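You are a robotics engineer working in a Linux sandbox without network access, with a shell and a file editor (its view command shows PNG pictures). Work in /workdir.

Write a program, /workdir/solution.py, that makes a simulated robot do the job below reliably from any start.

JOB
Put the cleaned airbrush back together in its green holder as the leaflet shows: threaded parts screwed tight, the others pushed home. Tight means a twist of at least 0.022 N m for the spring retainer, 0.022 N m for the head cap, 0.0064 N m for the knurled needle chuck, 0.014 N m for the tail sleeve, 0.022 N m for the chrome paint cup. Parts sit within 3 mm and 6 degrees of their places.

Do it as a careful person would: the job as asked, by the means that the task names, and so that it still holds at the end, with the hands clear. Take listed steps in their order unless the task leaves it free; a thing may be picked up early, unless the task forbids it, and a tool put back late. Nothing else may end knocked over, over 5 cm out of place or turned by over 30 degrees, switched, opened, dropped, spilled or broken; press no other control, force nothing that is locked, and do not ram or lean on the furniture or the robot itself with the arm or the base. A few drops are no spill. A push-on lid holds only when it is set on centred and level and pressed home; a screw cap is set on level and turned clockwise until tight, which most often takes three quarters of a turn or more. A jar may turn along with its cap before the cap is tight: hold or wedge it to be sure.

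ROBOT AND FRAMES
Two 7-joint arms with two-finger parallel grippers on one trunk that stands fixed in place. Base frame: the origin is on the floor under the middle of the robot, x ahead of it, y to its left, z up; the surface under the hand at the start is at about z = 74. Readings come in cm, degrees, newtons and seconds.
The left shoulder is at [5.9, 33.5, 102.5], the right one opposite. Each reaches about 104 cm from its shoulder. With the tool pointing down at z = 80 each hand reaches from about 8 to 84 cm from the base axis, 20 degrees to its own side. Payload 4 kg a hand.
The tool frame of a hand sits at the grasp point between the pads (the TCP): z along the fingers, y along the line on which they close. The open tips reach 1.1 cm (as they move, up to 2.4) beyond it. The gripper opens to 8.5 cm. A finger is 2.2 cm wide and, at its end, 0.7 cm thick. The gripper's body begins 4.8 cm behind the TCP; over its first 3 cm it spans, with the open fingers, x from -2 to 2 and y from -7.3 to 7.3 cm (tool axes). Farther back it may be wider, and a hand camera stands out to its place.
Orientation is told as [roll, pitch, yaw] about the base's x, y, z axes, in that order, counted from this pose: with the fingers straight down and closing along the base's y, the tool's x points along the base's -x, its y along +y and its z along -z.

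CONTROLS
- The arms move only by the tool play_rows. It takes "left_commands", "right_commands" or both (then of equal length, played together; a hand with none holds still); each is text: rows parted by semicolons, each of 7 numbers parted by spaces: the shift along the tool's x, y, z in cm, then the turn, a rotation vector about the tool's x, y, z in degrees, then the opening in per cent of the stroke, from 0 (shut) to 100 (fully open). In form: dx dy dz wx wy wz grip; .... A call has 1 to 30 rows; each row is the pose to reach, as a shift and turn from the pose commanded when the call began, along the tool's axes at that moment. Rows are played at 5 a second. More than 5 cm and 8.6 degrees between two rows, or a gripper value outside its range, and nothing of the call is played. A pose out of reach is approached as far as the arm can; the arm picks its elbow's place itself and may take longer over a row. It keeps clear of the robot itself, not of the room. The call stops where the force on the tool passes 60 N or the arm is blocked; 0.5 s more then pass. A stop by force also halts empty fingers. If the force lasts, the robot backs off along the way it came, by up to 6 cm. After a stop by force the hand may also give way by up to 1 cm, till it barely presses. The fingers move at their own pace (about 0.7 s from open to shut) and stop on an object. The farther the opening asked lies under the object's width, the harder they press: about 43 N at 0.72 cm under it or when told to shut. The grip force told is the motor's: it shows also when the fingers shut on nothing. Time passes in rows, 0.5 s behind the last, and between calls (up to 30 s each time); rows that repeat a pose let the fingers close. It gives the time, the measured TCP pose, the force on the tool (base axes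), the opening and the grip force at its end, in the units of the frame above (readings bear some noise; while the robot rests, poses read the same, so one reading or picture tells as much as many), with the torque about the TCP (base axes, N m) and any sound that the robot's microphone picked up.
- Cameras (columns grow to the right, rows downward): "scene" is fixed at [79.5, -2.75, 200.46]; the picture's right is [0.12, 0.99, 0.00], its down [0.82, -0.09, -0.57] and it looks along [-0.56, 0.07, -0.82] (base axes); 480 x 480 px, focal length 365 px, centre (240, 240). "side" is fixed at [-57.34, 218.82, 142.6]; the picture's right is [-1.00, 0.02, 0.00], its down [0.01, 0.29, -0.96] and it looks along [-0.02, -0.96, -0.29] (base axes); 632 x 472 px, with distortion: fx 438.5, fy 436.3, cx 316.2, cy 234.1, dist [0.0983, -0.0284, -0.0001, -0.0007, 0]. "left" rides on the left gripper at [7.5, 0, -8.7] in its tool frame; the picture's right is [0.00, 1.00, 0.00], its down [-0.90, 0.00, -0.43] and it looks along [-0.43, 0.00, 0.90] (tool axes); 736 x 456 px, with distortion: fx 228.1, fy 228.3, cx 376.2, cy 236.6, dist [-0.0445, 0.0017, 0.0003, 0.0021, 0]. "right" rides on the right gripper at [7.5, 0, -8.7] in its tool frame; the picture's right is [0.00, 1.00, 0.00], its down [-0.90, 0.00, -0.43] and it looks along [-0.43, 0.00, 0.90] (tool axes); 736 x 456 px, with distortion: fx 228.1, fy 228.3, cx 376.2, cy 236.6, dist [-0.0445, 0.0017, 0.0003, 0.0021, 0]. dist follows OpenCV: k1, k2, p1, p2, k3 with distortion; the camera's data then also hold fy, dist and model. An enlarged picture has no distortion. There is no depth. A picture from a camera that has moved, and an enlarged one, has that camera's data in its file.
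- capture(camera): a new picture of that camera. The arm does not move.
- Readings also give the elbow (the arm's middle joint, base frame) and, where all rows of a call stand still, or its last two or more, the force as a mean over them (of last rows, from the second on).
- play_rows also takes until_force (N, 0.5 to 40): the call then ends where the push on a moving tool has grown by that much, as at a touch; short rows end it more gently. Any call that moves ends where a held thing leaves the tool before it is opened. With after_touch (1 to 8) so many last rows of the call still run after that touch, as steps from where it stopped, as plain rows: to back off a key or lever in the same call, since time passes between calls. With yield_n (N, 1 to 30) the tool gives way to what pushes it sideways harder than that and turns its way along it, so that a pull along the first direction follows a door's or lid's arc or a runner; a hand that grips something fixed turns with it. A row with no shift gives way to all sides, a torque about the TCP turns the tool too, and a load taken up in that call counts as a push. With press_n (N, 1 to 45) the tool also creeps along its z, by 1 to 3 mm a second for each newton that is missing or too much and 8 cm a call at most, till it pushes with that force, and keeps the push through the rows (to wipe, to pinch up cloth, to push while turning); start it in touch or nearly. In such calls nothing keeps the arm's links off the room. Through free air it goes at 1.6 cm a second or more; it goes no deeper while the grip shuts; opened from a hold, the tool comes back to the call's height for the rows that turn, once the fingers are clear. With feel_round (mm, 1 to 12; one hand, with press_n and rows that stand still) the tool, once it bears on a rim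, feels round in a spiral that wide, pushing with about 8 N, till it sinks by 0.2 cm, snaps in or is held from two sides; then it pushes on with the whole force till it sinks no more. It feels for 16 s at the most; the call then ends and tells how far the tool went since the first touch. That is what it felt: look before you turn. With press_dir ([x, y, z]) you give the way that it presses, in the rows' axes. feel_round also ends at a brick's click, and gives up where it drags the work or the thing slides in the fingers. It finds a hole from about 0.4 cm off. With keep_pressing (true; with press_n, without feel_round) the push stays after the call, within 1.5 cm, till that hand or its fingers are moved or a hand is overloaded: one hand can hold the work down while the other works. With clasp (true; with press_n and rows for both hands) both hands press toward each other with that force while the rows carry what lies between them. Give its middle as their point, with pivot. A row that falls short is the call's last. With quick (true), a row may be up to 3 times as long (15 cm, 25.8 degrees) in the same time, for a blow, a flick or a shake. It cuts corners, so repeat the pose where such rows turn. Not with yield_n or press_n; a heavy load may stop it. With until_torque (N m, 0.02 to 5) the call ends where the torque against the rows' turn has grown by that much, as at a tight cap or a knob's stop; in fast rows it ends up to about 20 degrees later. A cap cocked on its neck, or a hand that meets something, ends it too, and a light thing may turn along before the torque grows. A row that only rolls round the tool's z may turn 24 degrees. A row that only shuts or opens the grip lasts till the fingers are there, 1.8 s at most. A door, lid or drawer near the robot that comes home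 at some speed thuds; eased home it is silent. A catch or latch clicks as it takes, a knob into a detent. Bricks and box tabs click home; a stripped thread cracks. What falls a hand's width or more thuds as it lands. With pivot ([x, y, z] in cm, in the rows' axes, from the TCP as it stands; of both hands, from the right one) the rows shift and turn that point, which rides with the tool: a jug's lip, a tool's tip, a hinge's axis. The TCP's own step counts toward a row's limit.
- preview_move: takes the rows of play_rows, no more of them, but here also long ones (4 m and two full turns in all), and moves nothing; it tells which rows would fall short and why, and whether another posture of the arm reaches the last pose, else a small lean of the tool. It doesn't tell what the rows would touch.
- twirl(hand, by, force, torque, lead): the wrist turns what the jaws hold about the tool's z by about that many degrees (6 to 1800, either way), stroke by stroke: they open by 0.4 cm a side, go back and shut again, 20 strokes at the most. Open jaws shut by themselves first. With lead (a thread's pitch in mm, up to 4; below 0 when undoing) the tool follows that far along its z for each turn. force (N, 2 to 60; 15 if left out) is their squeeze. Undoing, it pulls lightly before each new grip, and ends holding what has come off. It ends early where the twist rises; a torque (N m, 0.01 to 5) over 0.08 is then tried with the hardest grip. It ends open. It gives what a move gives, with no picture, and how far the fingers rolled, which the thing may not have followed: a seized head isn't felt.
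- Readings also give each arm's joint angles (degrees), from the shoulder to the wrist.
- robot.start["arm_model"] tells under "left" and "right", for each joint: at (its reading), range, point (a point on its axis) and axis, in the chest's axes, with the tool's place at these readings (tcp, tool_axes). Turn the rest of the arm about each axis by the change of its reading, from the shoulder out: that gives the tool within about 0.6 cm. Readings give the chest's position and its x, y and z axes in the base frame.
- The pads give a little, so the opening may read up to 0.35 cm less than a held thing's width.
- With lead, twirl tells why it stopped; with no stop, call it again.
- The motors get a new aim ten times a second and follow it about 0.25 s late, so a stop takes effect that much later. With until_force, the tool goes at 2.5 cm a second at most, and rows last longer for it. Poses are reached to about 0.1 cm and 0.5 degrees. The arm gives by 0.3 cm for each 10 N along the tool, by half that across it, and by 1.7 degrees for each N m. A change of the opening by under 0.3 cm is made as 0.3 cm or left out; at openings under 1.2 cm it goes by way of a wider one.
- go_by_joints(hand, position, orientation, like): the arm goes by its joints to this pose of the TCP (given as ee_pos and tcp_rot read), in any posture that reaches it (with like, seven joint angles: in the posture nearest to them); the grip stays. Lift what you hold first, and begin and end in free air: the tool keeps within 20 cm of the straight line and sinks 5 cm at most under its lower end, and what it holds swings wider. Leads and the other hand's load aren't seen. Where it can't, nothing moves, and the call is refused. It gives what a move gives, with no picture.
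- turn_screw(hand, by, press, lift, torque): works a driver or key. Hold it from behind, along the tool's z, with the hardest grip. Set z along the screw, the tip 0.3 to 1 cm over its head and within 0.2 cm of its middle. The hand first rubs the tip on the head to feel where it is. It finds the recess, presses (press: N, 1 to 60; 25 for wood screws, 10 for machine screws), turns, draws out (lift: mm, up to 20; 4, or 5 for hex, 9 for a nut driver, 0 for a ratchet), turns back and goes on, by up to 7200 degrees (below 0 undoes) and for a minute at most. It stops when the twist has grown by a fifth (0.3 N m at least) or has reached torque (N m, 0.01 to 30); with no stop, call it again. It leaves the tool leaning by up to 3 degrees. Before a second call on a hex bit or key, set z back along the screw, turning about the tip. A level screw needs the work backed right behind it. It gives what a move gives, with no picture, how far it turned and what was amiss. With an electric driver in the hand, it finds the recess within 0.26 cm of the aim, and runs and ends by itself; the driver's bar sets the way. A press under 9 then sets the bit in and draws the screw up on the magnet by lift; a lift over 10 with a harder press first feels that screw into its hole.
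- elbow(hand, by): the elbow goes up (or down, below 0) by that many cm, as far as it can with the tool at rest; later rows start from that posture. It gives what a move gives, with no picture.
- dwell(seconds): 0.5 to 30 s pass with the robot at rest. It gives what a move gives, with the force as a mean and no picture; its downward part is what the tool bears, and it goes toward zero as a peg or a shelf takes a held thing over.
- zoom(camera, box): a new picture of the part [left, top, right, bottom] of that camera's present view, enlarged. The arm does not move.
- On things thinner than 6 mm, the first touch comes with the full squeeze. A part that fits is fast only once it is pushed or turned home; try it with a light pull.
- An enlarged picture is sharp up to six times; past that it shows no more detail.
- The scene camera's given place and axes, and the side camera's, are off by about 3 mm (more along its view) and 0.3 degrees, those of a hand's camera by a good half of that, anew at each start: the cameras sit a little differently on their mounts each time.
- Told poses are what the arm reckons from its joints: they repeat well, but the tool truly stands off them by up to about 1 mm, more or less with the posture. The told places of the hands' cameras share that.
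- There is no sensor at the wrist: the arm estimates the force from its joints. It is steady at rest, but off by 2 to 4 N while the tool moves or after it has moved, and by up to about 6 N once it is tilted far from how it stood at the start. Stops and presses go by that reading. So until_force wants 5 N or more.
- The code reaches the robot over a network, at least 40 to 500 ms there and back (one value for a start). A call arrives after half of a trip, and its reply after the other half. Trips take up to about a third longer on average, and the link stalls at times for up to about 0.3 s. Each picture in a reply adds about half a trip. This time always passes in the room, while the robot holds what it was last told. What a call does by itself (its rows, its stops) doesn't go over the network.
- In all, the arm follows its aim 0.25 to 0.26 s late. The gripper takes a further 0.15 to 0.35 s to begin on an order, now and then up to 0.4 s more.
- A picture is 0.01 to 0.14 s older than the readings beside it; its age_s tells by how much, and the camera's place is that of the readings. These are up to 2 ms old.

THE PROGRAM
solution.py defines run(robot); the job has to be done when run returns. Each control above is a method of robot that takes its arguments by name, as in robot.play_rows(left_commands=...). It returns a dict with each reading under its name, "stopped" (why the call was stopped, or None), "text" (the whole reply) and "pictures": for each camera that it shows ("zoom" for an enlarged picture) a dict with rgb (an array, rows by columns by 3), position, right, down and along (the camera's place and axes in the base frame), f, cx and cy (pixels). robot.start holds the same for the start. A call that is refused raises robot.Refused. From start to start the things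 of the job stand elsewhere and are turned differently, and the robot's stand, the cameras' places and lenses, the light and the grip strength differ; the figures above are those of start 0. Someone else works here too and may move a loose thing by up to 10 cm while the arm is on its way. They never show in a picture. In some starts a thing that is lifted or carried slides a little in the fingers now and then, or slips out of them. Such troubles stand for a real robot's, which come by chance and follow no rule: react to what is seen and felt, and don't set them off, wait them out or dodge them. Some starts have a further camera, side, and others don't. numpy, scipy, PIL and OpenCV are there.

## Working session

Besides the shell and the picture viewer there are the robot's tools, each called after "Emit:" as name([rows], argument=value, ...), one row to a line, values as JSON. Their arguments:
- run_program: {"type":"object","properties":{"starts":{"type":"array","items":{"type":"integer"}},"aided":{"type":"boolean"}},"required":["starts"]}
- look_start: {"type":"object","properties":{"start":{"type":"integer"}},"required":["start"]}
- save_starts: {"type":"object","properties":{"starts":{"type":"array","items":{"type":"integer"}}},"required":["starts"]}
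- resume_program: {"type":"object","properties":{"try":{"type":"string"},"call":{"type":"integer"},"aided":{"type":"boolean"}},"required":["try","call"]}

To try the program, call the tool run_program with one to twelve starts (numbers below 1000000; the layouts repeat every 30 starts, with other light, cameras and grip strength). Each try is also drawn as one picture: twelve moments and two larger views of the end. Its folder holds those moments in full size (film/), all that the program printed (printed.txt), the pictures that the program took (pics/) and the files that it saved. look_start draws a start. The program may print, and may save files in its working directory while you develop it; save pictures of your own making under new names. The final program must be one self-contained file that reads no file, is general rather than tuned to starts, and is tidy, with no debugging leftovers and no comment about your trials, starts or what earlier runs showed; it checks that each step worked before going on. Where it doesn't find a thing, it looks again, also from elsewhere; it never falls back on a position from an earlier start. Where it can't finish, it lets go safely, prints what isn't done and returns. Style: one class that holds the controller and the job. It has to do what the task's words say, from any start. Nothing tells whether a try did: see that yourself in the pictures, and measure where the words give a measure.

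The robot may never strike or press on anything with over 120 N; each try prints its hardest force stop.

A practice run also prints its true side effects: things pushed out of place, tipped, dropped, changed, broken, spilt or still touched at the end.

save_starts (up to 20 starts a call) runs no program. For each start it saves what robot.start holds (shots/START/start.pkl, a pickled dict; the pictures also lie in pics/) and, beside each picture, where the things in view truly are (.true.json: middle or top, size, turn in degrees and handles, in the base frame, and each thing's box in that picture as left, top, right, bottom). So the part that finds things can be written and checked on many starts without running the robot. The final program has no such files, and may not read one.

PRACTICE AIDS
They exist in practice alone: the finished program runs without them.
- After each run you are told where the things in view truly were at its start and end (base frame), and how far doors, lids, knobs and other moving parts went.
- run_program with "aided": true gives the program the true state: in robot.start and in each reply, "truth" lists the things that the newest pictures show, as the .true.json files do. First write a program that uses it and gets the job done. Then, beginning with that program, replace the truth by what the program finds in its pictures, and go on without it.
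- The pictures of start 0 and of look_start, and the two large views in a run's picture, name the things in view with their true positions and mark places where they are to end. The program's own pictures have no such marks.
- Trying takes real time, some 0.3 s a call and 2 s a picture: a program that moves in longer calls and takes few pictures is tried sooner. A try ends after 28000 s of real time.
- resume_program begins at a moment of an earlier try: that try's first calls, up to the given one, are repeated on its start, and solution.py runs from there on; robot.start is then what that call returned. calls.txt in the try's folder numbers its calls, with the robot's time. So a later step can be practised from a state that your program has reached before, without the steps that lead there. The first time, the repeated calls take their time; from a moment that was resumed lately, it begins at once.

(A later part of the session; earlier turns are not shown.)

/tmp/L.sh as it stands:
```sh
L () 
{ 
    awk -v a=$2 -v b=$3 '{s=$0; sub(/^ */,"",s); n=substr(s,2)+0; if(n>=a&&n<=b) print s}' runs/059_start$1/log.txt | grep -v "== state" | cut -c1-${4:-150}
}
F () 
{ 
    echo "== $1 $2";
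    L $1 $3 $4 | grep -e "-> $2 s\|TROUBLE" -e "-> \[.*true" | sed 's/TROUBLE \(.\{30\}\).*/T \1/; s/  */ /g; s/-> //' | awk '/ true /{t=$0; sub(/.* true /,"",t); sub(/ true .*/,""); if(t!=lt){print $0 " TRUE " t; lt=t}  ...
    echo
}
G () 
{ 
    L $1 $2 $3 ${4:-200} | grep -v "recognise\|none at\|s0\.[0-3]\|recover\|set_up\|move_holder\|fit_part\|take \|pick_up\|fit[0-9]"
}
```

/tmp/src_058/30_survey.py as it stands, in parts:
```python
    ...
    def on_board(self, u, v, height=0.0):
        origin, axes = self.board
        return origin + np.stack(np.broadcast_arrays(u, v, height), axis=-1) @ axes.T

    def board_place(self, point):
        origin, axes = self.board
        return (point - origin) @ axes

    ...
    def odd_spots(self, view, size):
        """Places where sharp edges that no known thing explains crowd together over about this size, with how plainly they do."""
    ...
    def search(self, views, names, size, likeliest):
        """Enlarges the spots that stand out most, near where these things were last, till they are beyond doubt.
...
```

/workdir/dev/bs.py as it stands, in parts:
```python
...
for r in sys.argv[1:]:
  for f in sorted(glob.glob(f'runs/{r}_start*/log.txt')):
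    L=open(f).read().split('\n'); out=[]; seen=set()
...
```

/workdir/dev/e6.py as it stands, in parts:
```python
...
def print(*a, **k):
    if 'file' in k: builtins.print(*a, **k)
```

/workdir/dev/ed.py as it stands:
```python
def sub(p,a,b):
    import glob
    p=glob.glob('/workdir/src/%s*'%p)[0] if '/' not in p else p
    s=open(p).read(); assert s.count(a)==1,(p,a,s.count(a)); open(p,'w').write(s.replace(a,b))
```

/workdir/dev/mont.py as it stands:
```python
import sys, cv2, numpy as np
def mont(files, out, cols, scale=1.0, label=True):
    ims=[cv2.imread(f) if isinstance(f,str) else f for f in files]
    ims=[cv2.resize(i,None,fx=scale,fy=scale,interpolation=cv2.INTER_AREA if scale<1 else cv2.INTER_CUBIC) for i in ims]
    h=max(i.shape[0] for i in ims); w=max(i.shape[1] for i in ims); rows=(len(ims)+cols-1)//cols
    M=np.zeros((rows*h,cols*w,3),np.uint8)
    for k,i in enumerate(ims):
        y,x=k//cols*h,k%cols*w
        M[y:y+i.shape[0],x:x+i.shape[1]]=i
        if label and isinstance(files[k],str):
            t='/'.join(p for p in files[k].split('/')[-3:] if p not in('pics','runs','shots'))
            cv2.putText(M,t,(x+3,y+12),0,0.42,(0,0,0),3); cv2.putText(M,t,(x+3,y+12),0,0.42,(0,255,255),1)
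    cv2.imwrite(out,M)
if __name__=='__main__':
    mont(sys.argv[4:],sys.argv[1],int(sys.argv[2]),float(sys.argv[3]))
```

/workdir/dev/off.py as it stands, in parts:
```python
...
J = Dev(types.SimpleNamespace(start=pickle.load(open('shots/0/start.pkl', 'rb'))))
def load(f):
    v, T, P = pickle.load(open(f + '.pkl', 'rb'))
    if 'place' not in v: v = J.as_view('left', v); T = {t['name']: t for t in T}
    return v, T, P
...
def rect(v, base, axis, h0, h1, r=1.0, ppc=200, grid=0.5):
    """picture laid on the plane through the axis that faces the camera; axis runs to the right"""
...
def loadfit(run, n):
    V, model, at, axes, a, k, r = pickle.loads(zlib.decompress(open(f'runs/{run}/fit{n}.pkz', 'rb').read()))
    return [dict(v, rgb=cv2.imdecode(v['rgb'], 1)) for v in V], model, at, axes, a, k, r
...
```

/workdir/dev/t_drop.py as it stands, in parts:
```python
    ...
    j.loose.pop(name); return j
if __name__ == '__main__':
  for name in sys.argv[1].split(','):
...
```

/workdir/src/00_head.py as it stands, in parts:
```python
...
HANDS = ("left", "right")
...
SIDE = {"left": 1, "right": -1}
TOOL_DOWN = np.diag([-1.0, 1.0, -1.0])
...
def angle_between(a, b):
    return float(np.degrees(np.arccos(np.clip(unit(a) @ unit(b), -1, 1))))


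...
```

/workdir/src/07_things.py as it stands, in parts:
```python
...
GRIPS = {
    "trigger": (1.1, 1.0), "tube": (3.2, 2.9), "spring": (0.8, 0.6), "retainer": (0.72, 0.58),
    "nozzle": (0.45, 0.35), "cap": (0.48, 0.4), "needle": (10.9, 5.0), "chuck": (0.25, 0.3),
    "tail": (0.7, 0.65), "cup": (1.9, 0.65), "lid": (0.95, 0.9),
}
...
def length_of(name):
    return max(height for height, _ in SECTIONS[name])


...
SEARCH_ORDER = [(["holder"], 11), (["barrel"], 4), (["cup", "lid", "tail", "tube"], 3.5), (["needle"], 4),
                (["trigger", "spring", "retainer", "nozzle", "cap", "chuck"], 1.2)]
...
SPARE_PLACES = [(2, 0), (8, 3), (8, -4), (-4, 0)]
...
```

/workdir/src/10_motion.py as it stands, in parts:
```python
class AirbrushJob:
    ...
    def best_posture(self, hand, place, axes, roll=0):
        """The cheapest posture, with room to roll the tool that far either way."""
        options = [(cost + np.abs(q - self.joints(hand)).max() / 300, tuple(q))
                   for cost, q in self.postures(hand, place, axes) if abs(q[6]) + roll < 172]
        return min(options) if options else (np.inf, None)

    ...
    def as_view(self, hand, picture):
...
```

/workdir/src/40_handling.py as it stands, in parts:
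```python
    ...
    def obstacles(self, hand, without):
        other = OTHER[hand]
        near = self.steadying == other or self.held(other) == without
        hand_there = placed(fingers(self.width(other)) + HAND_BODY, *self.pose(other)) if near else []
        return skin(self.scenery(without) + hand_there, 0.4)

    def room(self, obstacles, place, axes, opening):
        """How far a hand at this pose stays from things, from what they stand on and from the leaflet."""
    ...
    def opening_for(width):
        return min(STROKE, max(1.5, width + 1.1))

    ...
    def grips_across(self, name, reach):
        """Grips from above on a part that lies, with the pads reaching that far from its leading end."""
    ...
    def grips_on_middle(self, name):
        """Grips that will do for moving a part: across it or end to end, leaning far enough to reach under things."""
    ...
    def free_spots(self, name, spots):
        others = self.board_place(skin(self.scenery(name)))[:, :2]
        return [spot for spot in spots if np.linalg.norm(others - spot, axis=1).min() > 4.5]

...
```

```bash
cd /workdir && source /tmp/L.sh; G() { L $1 $2 $3 ${4:-200} | grep -v "recognise\|none at\|s0\.[0-3]\|recover\|set_up\|move_holder\|fit_part\|take \|pick_up\|fit[0-9]"; }; declare -f G >> /tmp/L.sh; G 7 236 259; echo; G 7 454 542 | tail -14; echo; G 8 550 590 260 | tail -9; echo; G 8 975 985 | tail -9; echo; G 0 985 1021 | tail -9; echo; G 17 266 306 | tail -8
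```

```text
#236 DROP cap line [-10.94  16.97   7.07]
#240 find cap
#248 -> cap s0.56 [26.69  4.88 74.66] t90.2 h287.9 true [26.7, 4.9, 74.6] y-172 t97
#248 put_elsewhere cap
#249 grasp left cap
#257 locate cap
#257 -> [26.8   4.85 74.36] t93.1 h284.5 true [26.7, 4.9, 74.6] y-172 t97
#259 TROUBLE the fingers meet something at the cap ['grasp', 'close_in']
#259  l [26.66, 4.9, 77.29] F [ 0.1 -0.4  2.7] w 2.39 0 [0.0, 0.0, -75.7] [ 78.  37.  33. 126. 137. -29.  65.]
#259  r [42.23, -51.63, 105.87] F [-1.5  1.1 -1.5] w 2.36 0 [-0.1, 0.3, 0.1] [ 24.  27.  79.  90. 154. -86.  56.]

#524 -> [ 49.21 -11.55  78.47] t0.0 h86.0 true [48.9, -11.6, 78.5] y-94 t0
#526 squeeze right holder 2.0
#527 -> r [49.18, -11.18, 81.03] F [-2.6  0.6 -0.2] w 1.83 43 [0.2, -0.1, 86.2] [ 55.  47.  46.  98. 139. -54.  94.]
#527 put_down right 0.11805584127245083
#535 grasp right cup
#538 >> right hand out of reach, approached as far as the arm can: row 5 (row 5: the arm would meet the other arm; short by 0.6 cm and 0.0 degrees)
#538 TROUBLE the right hand can't reach its aim ['close_in', 'reach', 'move', 'play']
#538  l [42.11, 28.37, 105.92] F [-1.  -0.8  1.6] w 2.2 0 [0.2, -0.2, -0.1] [ 71.  25.  91.  97. 155. -84.  24.]
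#538  r [43.2, 17.34, 84.77] F [-1.5 -0.5 -0.6] w 2.91 0 [0.0, 0.1, 110.3] [ 71.  57.  42.  61. 144. -74.  77.]
#540 grasp right cup
#542 >> right hand out of reach, approached as far as the arm can: row 5 (row 5: the arm would meet the other arm; short by 0.6 cm and 0.0 degrees)
#542 TROUBLE the right hand can't reach its aim ['close_in', 'reach', 'move', 'play']
#542  l [42.11, 28.37, 105.92] F [-0.9 -0.8  1.5] w 2.2 0 [0.2, -0.2, -0.1] [ 71.  25.  91.  97. 155. -84.  24.]
#542  r [43.18, 17.32, 84.75] F [-0.5  0.4 -0.4] w 2.91 0 [-0.1, 0.1, 110.3] [ 71.  57.  42.  61. 145. -73.  77.]

#575 -> r [39.41, 10.3, 77.39] F [ 0.8 -0.3  0.2] w 1.24 35 [0.0, -0.2, 114.7] [ 71.  53.  33.  85. 146. -52.  88.]
#576 hand_over right
#579 grasp left cap
#589 locate cap
#589 -> [47.18  0.46 89.83] t112.3 h73.5 true [47.2, 0.3, 89.8] y-171 t113
#590 >> the left wrist leant on something, up to 23 N | stopped in row 5 (left hand): the arm was blocked (hand on something outside); the commanded pose is now the measured one
#590 TROUBLE stopped in row 5 (left hand): the arm was blocked (hand on something outside); the commanded pose is now the measured one ['grasp', 'close_in', 'move', 'play']
#590  l [48.08, 4.26, 88.81] F [ 3.5  1.6 -3.8] w 2.2 0 [179.2, 71.6, -104.9] [-12.  83. -19.  85. 112. -95. -20.]
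#590  r [46.88, -1.08, 92.17] F [ 0.9 -2.8  0.9] w 1.24 36 [-0.9, 16.7, 88.5] [ 71.  51.  56.  71. 155. -83.  68.]

#982 REFUSED go_by_joints it found no way there; nothing moved {'hand': 'left', 'position': [22.38818023437389, -28.80318105925722, 95.015], 'orientation': [0.7326135090257245, -1.9713203255365985, -0
#983 REFUSED go_by_joints it found no way there; nothing moved {'hand': 'left', 'position': [23.369090117186946, -26.981590529628612, 95.52250000000001], 'orientation': [1.3170251572093867, -2.7648490
#985 >> left hand out of reach, approached as far as the arm can: row 1 (row 1: the arm would meet the other arm; short by 2.1 cm and 0.0 degrees)
#985 TROUBLE the left hand can't reach its aim ['travel', 'travel', 'move', 'play']
#985  l [24.37, -25.15, 96.04] F [ 0.3  0.5 -0.2] w 2.24 0 [1.4, -3.2, -0.9] [ 88.  48.  34.  54. 159. -84. -60.]
#985  r [43.16, -39.73, 105.91] F [1.8 0.2 0.5] w 2.2 0 [0.0, 0.2, -0.1] [ 47.  22.  81.  95. 158. -82.  36.]
#985 put_elsewhere cup
#985 grasp left cup
#985 REFUSED go_by_joints it found no way there; nothing moved {'hand': 'left', 'position': [20.426360468747784, -32.446362118514436, 94.0], 'orientation': [0.0, 0.0, -0.14883944548090863], 'like': [8

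#1014 -> [43.08 -9.17 75.19] t90.1 h32.3 true [43.2, -9.1, 75.3] y122 t90
#1018 locate spring
#1018 -> [43.19 -9.08 75.15] t90.1 h32.3 true [43.2, -9.1, 75.3] y122 t90
#1019 squeeze left spring 0.82
#1020 -> l [42.76, -9.38, 77.55] F [-0.   0.3  0.5] w 0.81 42 [0.0, 15.1, 36.2] [ 54.  54.  25.  79. 140. -61. -51.]
#1021 hand_over left
#1021 TROUBLE the hands can't pass the spring ['hand_over']
#1021  l [42.74, -9.42, 79.49] F [-0.2 -2.6 -1.7] w 0.81 42 [0.0, 15.1, 36.2] [ 55.  53.  26.  78. 140. -63. -52.]
#1021  r [41.95, -46.39, 105.9] F [1.7 2.2 1.3] w 1.47 0 [0.0, 0.1, 0.1] [ 37.  26.  85.  94. 154. -85.  50.]

#299 locate nozzle
#299 -> [42.84 21.41 75.28] t103.6 h151.2 true [42.8, 21.3, 75.2] y61 t105
#303 locate nozzle
#303 -> [42.84 21.41 75.28] t103.6 h151.2 true [42.8, 21.3, 75.2] y61 t105
#304 squeeze left nozzle 1.8080042529236842
#306 TROUBLE the fingers meet 1.00 cm on the nozzle, not 1.81 ['squeeze']
#306  l [42.98, 21.37, 78.23] F [-2.4 -0.6 -0.8] w 2.89 0 [0.1, 25.0, 61.2] [ 16.  43.  23. 110. 134. -55. -22.]
#306  r [52.05, -36.37, 105.87] F [-0.5  0.6  1.2] w 1.49 0 [-0.1, 0.0, 0.1] [ 33.  29.  62.  79. 155. -86.  27.]
```

```bash
cd /workdir && cat > dev/t_c.py <<'EOF'
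exec(open('/workdir/dev/off.py').read())
S = pickle.load(open('runs/059_start14/state_279.pkl','rb')); J.__dict__.update(S); J.pose = lambda h: J.aim[h]
print(J.steadying, J.board_place(J.loose['cup'][0]), J.loose['cup'][1][:,2], J.free_spots('cup', SPARE_PLACES), J.board_place(J.loose['lid'][0]))
for tag, G in (('across', J.grips_across('cup', GRIPS['cup'][1])), ('3.6', J.grips_across('cup', 3.6)), ('mid', J.grips_on_middle('cup'))):
    for h in HANDS:
        ob = J.obstacles(h, 'cup')
        print(tag, h, [('%.0f %.2f %.0f' % (angle_between(a[:,2], -Z), min(J.room(ob, p - a[:,2]*b, a, J.opening_for(w)) for b in (0,2,4)), min(99, J.best_posture(h, p, a)[0]))) for p, a, w in G])
V, model, at, axes, a, k, r = loadfit('059_start0', 50)
T = np.array([43.3, 1.6, 75.4])
ims = []
for v in V:
    ims.append(rect(v, at, axes[:, 2], -0.3, 2.4, r=0.9, ppc=250))
cv2.imwrite('v/a.png', np.hstack(ims))
EOF
python3 dev/t_c.py
```

```text
right [-2.73 19.05  0.55] [ 0.75 -0.56  0.34] [(2, 0), (8, 3), (8, -4), (-4, 0)] [ 5.01 27.02  0.  ]
across left ['0 0.00 2', '0 0.00 1', '15 0.29 2', '15 0.00 1']
across right ['0 0.02 2', '0 0.02 1', '15 0.30 1', '15 0.30 1']
3.6 left ['0 0.00 1', '0 0.00 1', '15 0.00 3', '15 0.00 3', '15 0.00 2', '15 0.00 1', '30 0.00 99', '30 0.00 99']
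3.6 right ['0 0.00 2', '0 0.00 1', '15 0.00 4', '15 0.00 4', '15 0.00 1', '15 0.00 1', '30 0.00 99', '30 0.00 99']
mid left ['0 0.00 1', '0 0.00 2', '25 0.00 99', '25 0.00 99', '25 0.00 2', '25 0.00 2', '45 0.00 99', '45 0.00 99', '45 0.00 3', '45 0.00 3', '55 -1.17 99', '55 0.00 99', '55 0.00 5', '55 -1.17 5']
mid right ['0 0.00 1', '0 0.00 2', '25 0.00 6', '25 0.00 6', '25 0.00 1', '25 0.00 1', '45 0.00 99', '45 0.00 99', '45 0.00 1', '45 0.00 1', '55 -1.17 99', '55 0.00 99', '55 0.00 1', '55 -1.17 1']
```

View /workdir/v/a.png

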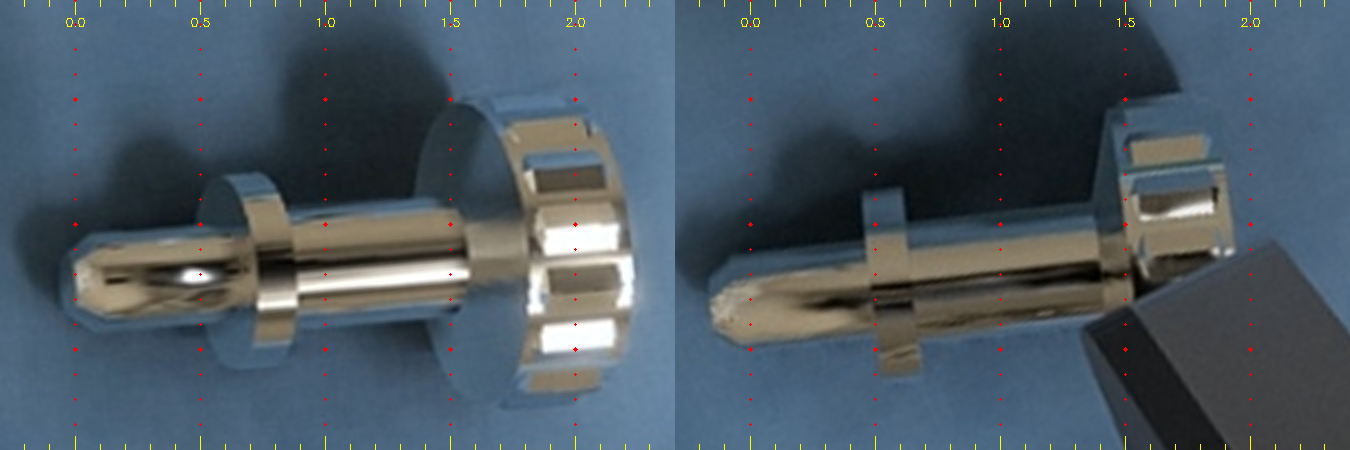

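```bash
cd /workdir && ls runs/059_start2/pics | head -8; cat runs/059_start2/pics/$(ls runs/059_start2/pics | grep json | sed -n 30p) | tr -d ' \n' | cut -c1-500; echo; grep -n "" runs/059_start2/calls.txt | sed -n '144,152p'; ls runs/059_start2/pics | sed -n '150,170p' | tr '\n' ' '; grep -c "zoom\|capture" runs/059_start2/calls.txt; ls runs/059_start2/pics/*.png | wc -l
```

```text
000_left.json
000_left.png
000_right.json
000_right.png
000_scene.json
000_scene.png
000_side.json
000_side.png
{"position":[39.18,-28.55,114.73],"right":[-0.0004,1.0,-0.0002],"down":[0.9028,0.0004,0.4301],"along":[0.4301,-0.0001,-0.9028],"f":424.2,"cx":343.9,"cy":409.3,"age_s":0.052}

144:144 308.0 s play_rows
145:145 310.6 s go_by_joints
146:146 313.0 s go_by_joints
147:147 313.1 s zoom
148:148 313.1 s zoom
149:149 315.9 s zoom
150:150 316.0 s zoom
151:151 317.6 s zoom
152:152 317.7 s zoom
1053_zoom.png 1054_zoom.json 1054_zoom.png 1055_zoom.json 1055_zoom.png 1058_zoom.json 1058_zoom.png 1059_zoom.json 1059_zoom.png 1060_zoom.json 1060_zoom.png 1061_zoom.json 1061_zoom.png 1062_zoom.json 1062_zoom.png 1063_zoom.json 1063_zoom.png 1064_zoom.json 1064_zoom.png 1065_zoom.json 1065_zoom.png 729
733
```

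```bash
cd /workdir && cat > dev/t_spots.py <<'EOF'
exec(open('/workdir/dev/off.py').read())
import json, re
def picture(run, n):
    f = f'runs/{run}/pics/{n:03d}_zoom'; d = json.load(open(f + '.json')); d['rgb'] = cv2.imread(f + '.png')[:, :, ::-1].copy(); return d
def cases():
    out = []
    for d in sorted(glob.glob('runs/059_start*')):
        run = d[5:]; lines = open(d + '/log.txt').read().split('\n'); calls = [l.split()[-1] for l in open(d + '/calls.txt')]
        for i, l in enumerate(lines):
            m = re.match(r' *#(\d+) DROP (\w+)', l)
            if not m: continue
            name = m[2]; f = next((x for x in lines[i:] if re.match(r' *#\d+ find ', x)), None)
            if not f: continue
            k = int(f.split()[0][1:]); j = lines.index(f)
            t = next((re.search(r'true (\[.*?\]) y(\S+) t(\S+)', x) for x in lines[j:] if 'true [' in x), None)
            try: z = next(c for c in range(k, len(calls) - 1) if calls[c] == 'zoom') + 1
            except StopIteration: continue
            if t: out.append((run, name, k, z, np.array(eval(t[1])), float(t[3])))
    return out
def setup(run, k, z):
    J.__dict__.update(pickle.load(open(f'runs/{run}/state_{k}.pkl', 'rb')))
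    J.pose = lambda h: (J.on_board(0, 17 * SIDE[h], 31), TOOL_DOWN); J.width = lambda h: 2.0
    return [J.as_view(h, picture(run, z + i)) for i, h in enumerate(HANDS)]
if __name__ == '__main__':
  for run, name, k, z, T, tilt in cases():
    if name == 'barrel': continue
    views = setup(run, k, z); size = next(s for n, s in SEARCH_ORDER if name in n)
    spots = [(s / (1 + np.linalg.norm((p - J.last_seen[name])[:2]) ** 2 / 200), s, p, v) for v in views for s, p in J.odd_spots(v, size)]
    spots.sort(key=lambda x: -x[0]); tried = []
    for pr, s, p, v in spots:
        if all(np.linalg.norm(p - o[2]) > 1.5 for o in tried): tried.append((pr, s, p, v))
    def off(p, v):
        q = T + (T - v['place']) * (p[2] - T[2]) / (T - v['place'])[2]; return np.linalg.norm(q - p)
    rank = next((i for i, x in enumerate(tried) if off(x[2], x[3]) < 1.2 + length_of(name) / 2), None)
    print(run[9:], name, k, J.board_place(T).round(1), 't%.0f' % tilt, 'from', '%.0f' % np.linalg.norm((T - J.last_seen[name])[:2]), 'rank', rank, 'of', len(tried), *([] if rank is None else ['s%.3f off %.1f' % (tried[rank][1], off(*tried[rank][2:]))]), 'top', ['%.3f' % x[1] for x in tried[:3]] if rank != 0 else '')
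EOF
time python3 dev/t_spots.py 2>&1 | sed "s/  */ /g; s/'//g"
```

```text
Traceback (most recent call last):
 File "/workdir/dev/t_spots.py", line 27, in <module>
 views = setup(run, k, z); size = next(s for n, s in SEARCH_ORDER if name in n)
 File "/workdir/dev/t_spots.py", line 23, in setup
 return [J.as_view(h, picture(run, z + i)) for i, h in enumerate(HANDS)]
 ~~~~~~~^^^^^^^^^^^^
 File "/workdir/dev/t_spots.py", line 4, in picture
 f = fruns/{run}/pics/{n:03d}_zoom; d = json.load(open(f + .json)); d[rgb] = cv2.imread(f + .png)[:, :, ::-1].copy(); return d
 ~~~~^^^^^^^^^^^^^
FileNotFoundError: [Errno 2] No such file or directory: runs/059_start0/pics/218_zoom.json
real	0m0.613s
user	0m0.604s
sys	0m0.108s
```

```bash
cd /workdir && sed -n '214,222p' runs/059_start0/calls.txt | tr '\n' ';'; ls runs/059_start0/pics | grep "^2[12][0-9]_.*png" | tr '\n' ' '; head -3 runs/059_start0/calls.txt; grep -m3 -n "find trigger" runs/059_start0/log.txt
```

```text
214 441.6 s play_rows;215 442.4 s play_rows;216 445.3 s go_by_joints;217 448.2 s go_by_joints;218 448.2 s zoom;219 448.3 s zoom;220 450.8 s zoom;221 450.9 s zoom;222 452.5 s zoom;229_zoom.png 1 3.2 s go_by_joints
2 19.1 s go_by_joints
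3 22.5 s go_by_joints
156:  #215 find trigger
214:  #280 find trigger
272:  #345 find trigger
```

```bash
cd /workdir && ls runs/059_start0/pics | grep png | sort -n | sed -n '5,75p' | sed 's/_zoom.png//' | tr '\n' ' '; echo; grep "zoom\|capture" runs/059_start0/calls.txt | head -71 | cut -d' ' -f1 | tr '\n' ' '
```

```text
016_left.png 017_right.png 020 024 028 029 030 031 032 034 035 036 038 039 040 042 043 044 045 047 048 049 050 051 052 054 061 064 070 091 093 099 123 125 131 150 152 158 167 168 182 183 190 191 200 202 208 229 231 236 253 254 255 256 257 258 259 260 261 262 263 265 266 267 268 269 272 273 274 275 276 
11 12 15 18 21 22 23 24 25 26 27 28 29 30 31 32 33 34 35 36 37 38 39 40 41 42 48 50 55 72 74 79 100 102 107 124 126 131 139 140 153 154 160 161 169 171 176 195 197 202 218 219 220 221 222 223 224 225 226 227 228 229 230 231 232 233 236 237 238 239 240 
```

```bash
cd /workdir && python3 - <<'EOF'
exec(open('dev/ed.py').read())
sub('dev/t_spots.py', """    f = f'runs/{run}/pics/{n:03d}_zoom'; d""", """    order = [int(l.split()[0]) for l in open(f'runs/{run}/calls.txt') if l.split()[-1] in ('zoom', 'capture')]
    f = sorted(glob.glob(f'runs/{run}/pics/*.png'), key=lambda f: int(f.split('/')[-1].split('_')[0]))[4:][order.index(n)][:-4]; d""")
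EOF
time python3 dev/t_spots.py 2>&1 | sed "s/  */ /g; s/'//g"
```

```text
0 trigger 215 [1.4 8.1 0.5] t78 from 13 rank 0 of 36 s0.374 off 0.8 top 
0 tube 535 [-12. 2.4 1.3] t121 from 3 rank 0 of 14 s0.168 off 1.9 top 
0 tube 678 [-7.3 -3.5 0.3] t93 from 3 rank 0 of 15 s0.178 off 1.9 top 
0 tube 736 [-12.4 1.4 1.1] t115 from 3 rank 0 of 13 s0.138 off 1.6 top 
0 spring 907 [-8.6 -1.5 0.4] t90 from 4 rank 2 of 38 s0.297 off 0.5 top [0.322, 0.316, 0.297]
0 spring 968 [ 1.2 -2.7 0.4] t90 from 6 rank 0 of 40 s0.376 off 0.6 top 
0 chuck 1129 [-12.4 -2.7 0.6] t0 from 1 rank 0 of 40 s0.379 off 0.2 top 
0 chuck 1168 [-12.7 -2.4 0.4] t90 from 1 rank 0 of 38 s0.443 off 0.4 top 
0 chuck 1330 [ -3.1 -14.6 0.4] t90 from 3 rank 0 of 37 s0.291 off 0.6 top 
10 chuck 219 [-13. 0.2 0.4] t90 from 2 rank 0 of 46 s0.391 off 0.7 top 
10 chuck 323 [-15.4 -9.4 -0.5] t90 from 6 rank 0 of 47 s0.331 off 0.5 top 
10 needle 669 [-10.5 -5.8 0.1] t90 from 3 rank 0 of 16 s0.131 off 6.0 top 
10 retainer 865 [-12.2 2.1 0.6] t90 from 2 rank 0 of 24 s0.468 off 0.5 top 
10 retainer 959 [-5.4 -5.2 0.6] t90 from 5 rank 0 of 13 s0.446 off 0.5 top 
10 retainer 1021 [-13. 2. 0.7] t120 from 2 rank 0 of 19 s0.489 off 0.2 top 
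11 trigger 168 [-11.6 9.1 8.5] t0 from 0 rank None of 33 top [0.184, 0.176, 0.144]
11 tail 462 [ 2.8 -14.4 0.6] t94 from 2 rank 0 of 13 s0.173 off 2.1 top 
11 tail 545 [-12.3 -0.5 0.6] t94 from 1 rank 0 of 11 s0.194 off 2.9 top 
11 needle 670 [-12.5 -3.7 0.1] t90 from 3 rank 0 of 13 s0.085 off 7.1 top 
11 nozzle 934 [-11.2 16.5 0.3] t105 from 2 rank 0 of 39 s0.316 off 0.8 top 
14 lid 490 [ 34.2 58.7 -73.9] t129 from 66 rank None of 10 top [0.264, 0.094, 0.076]
14 cap 801 [-6.9 13.2 0.6] t97 from 3 rank 1 of 34 s0.368 off 1.2 top [0.431, 0.368, 0.300]
17 nozzle 158 [-11.2 16.6 0.3] t105 from 2 rank 0 of 38 s0.275 off 0.6 top 
17 nozzle 270 [-9.2 17.7 0.3] t105 from 2 rank 0 of 41 s0.260 off 0.7 top 
17 lid 436 [-38.1 10.8 -69.4] t0 from 27 rank 7 of 15 s0.045 off 1.9 top [0.135, 0.067, 0.079]
17 cup 833 [-6.4 3.8 1.2] t68 from 2 rank 0 of 15 s0.396 off 1.4 top 
2 trigger 144 [-16.6 -0.3 0.1] t180 from 6 rank 0 of 40 s0.473 off 0.1 top 
2 spring 453 [-12.6 -1.2 0.4] t90 from 0 rank 1 of 39 s0.368 off 0.7 top [0.478, 0.368, 0.185]
2 retainer 725 [-10. -5.2 0.6] t90 from 7 rank 0 of 41 s0.526 off 0.4 top 
2 retainer 793 [-14.8 1.7 -0.2] t120 from 3 rank 1 of 40 s0.428 off 0.5 top [0.489, 0.428, 0.313]
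2 tube 1122 [-11. -0.2 0.3] t93 from 3 rank 2 of 15 s0.165 off 1.5 top [0.248, 0.243, 0.165]
2 tube 1194 [-12.1 0.7 0.3] t93 from 3 rank 1 of 16 s0.234 off 2.6 top [0.243, 0.234, 0.157]
2 tube 1255 [-7.1 -4.9 0.3] t93 from 2 rank 0 of 15 s0.166 off 1.7 top 
6 retainer 228 [-12.3 1.5 0.6] t90 from 2 rank 0 of 45 s0.489 off 0.6 top 
6 retainer 320 [-16.7 0.4 -0.3] t90 from 7 rank 0 of 42 s0.482 off 0.3 top 
6 retainer 389 [-11.5 1.2 0.6] t90 from 2 rank 0 of 43 s0.574 off 0.6 top 
6 tube 502 [-12. 0.7 0.3] t93 from 3 rank 0 of 18 s0.139 off 1.4 top 
6 tube 571 [-12.7 1.2 0.3] t93 from 3 rank 0 of 18 s0.154 off 1.7 top 
6 tail 814 [ 3.7 -14.9 0.6] t94 from 3 rank 0 of 21 s0.202 off 3.3 top 
6 tail 897 [ 3.6 -15.5 0.6] t94 from 2 rank 0 of 19 s0.215 off 2.9 top 
6 tail 984 [ -4.5 -10.2 0.6] t94 from 11 rank 1 of 17 s0.164 off 2.6 top [0.152, 0.164, 0.144]
6 tail 1067 [-5.4 -7.2 0.6] t94 from 2 rank 0 of 21 s0.218 off 2.2 top 
6 tail 1127 [ 2.9 -14.8 0.6] t94 from 3 rank 0 of 19 s0.188 off 2.5 top 
6 tail 1214 [-10.9 -2.3 0.6] t94 from 2 rank 0 of 21 s0.215 off 2.9 top 
6 tail 1271 [-4.3 -8. 0.6] t94 from 2 rank 0 of 20 s0.205 off 2.2 top 
7 cap 240 [-15.4 16.4 -0.3] t97 from 6 rank 0 of 47 s0.334 off 1.0 top 
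7 cup 456 [-5.2 4.2 1.2] t68 from 8 rank 0 of 17 s0.312 off 1.1 top 
7 trigger 579 [-9.2 -7.6 1. ] t180 from 3 rank 0 of 45 s0.318 off 0.6 top 
7 trigger 681 [-11.4 3.4 2.6] t0 from 0 rank 0 of 42 s0.349 off 0.7 top 
8 nozzle 209 [-6.7 9.9 0.3] t105 from 2 rank 0 of 43 s0.362 off 0.8 top 
8 cap 552 [-3. 13.8 0.6] t97 from 4 rank 0 of 44 s0.496 off 1.0 top 
8 cap 705 [-11.2 16.1 0.6] t97 from 2 rank 0 of 46 s0.441 off 0.9 top 
8 cup 873 [-11.6 11.1 9.9] t1 from 0 rank 0 of 17 s0.240 off 1.8 top 
8 lid 1036 [-11.7 11.1 12.1] t0 from 0 rank 14 of 30 s0.073 off 1.0 top [0.238, 0.233, 0.166]
9 needle 189 [-12.5 -3.6 0.1] t90 from 3 rank 0 of 13 s0.069 off 7.0 top 
9 chuck 352 [-10.9 -2.2 0.4] t90 from 2 rank 0 of 40 s0.347 off 0.5 top 
9 chuck 473 [-6.2 -0.9 0.4] t90 from 6 rank 0 of 47 s0.259 off 0.6 top 
9 spring 668 [-12. 0.6 0.4] t90 from 0 rank 0 of 44 s0.354 off 0.6 top 
real	0m31.235s
user	0m29.699s
sys	0m1.262s
```

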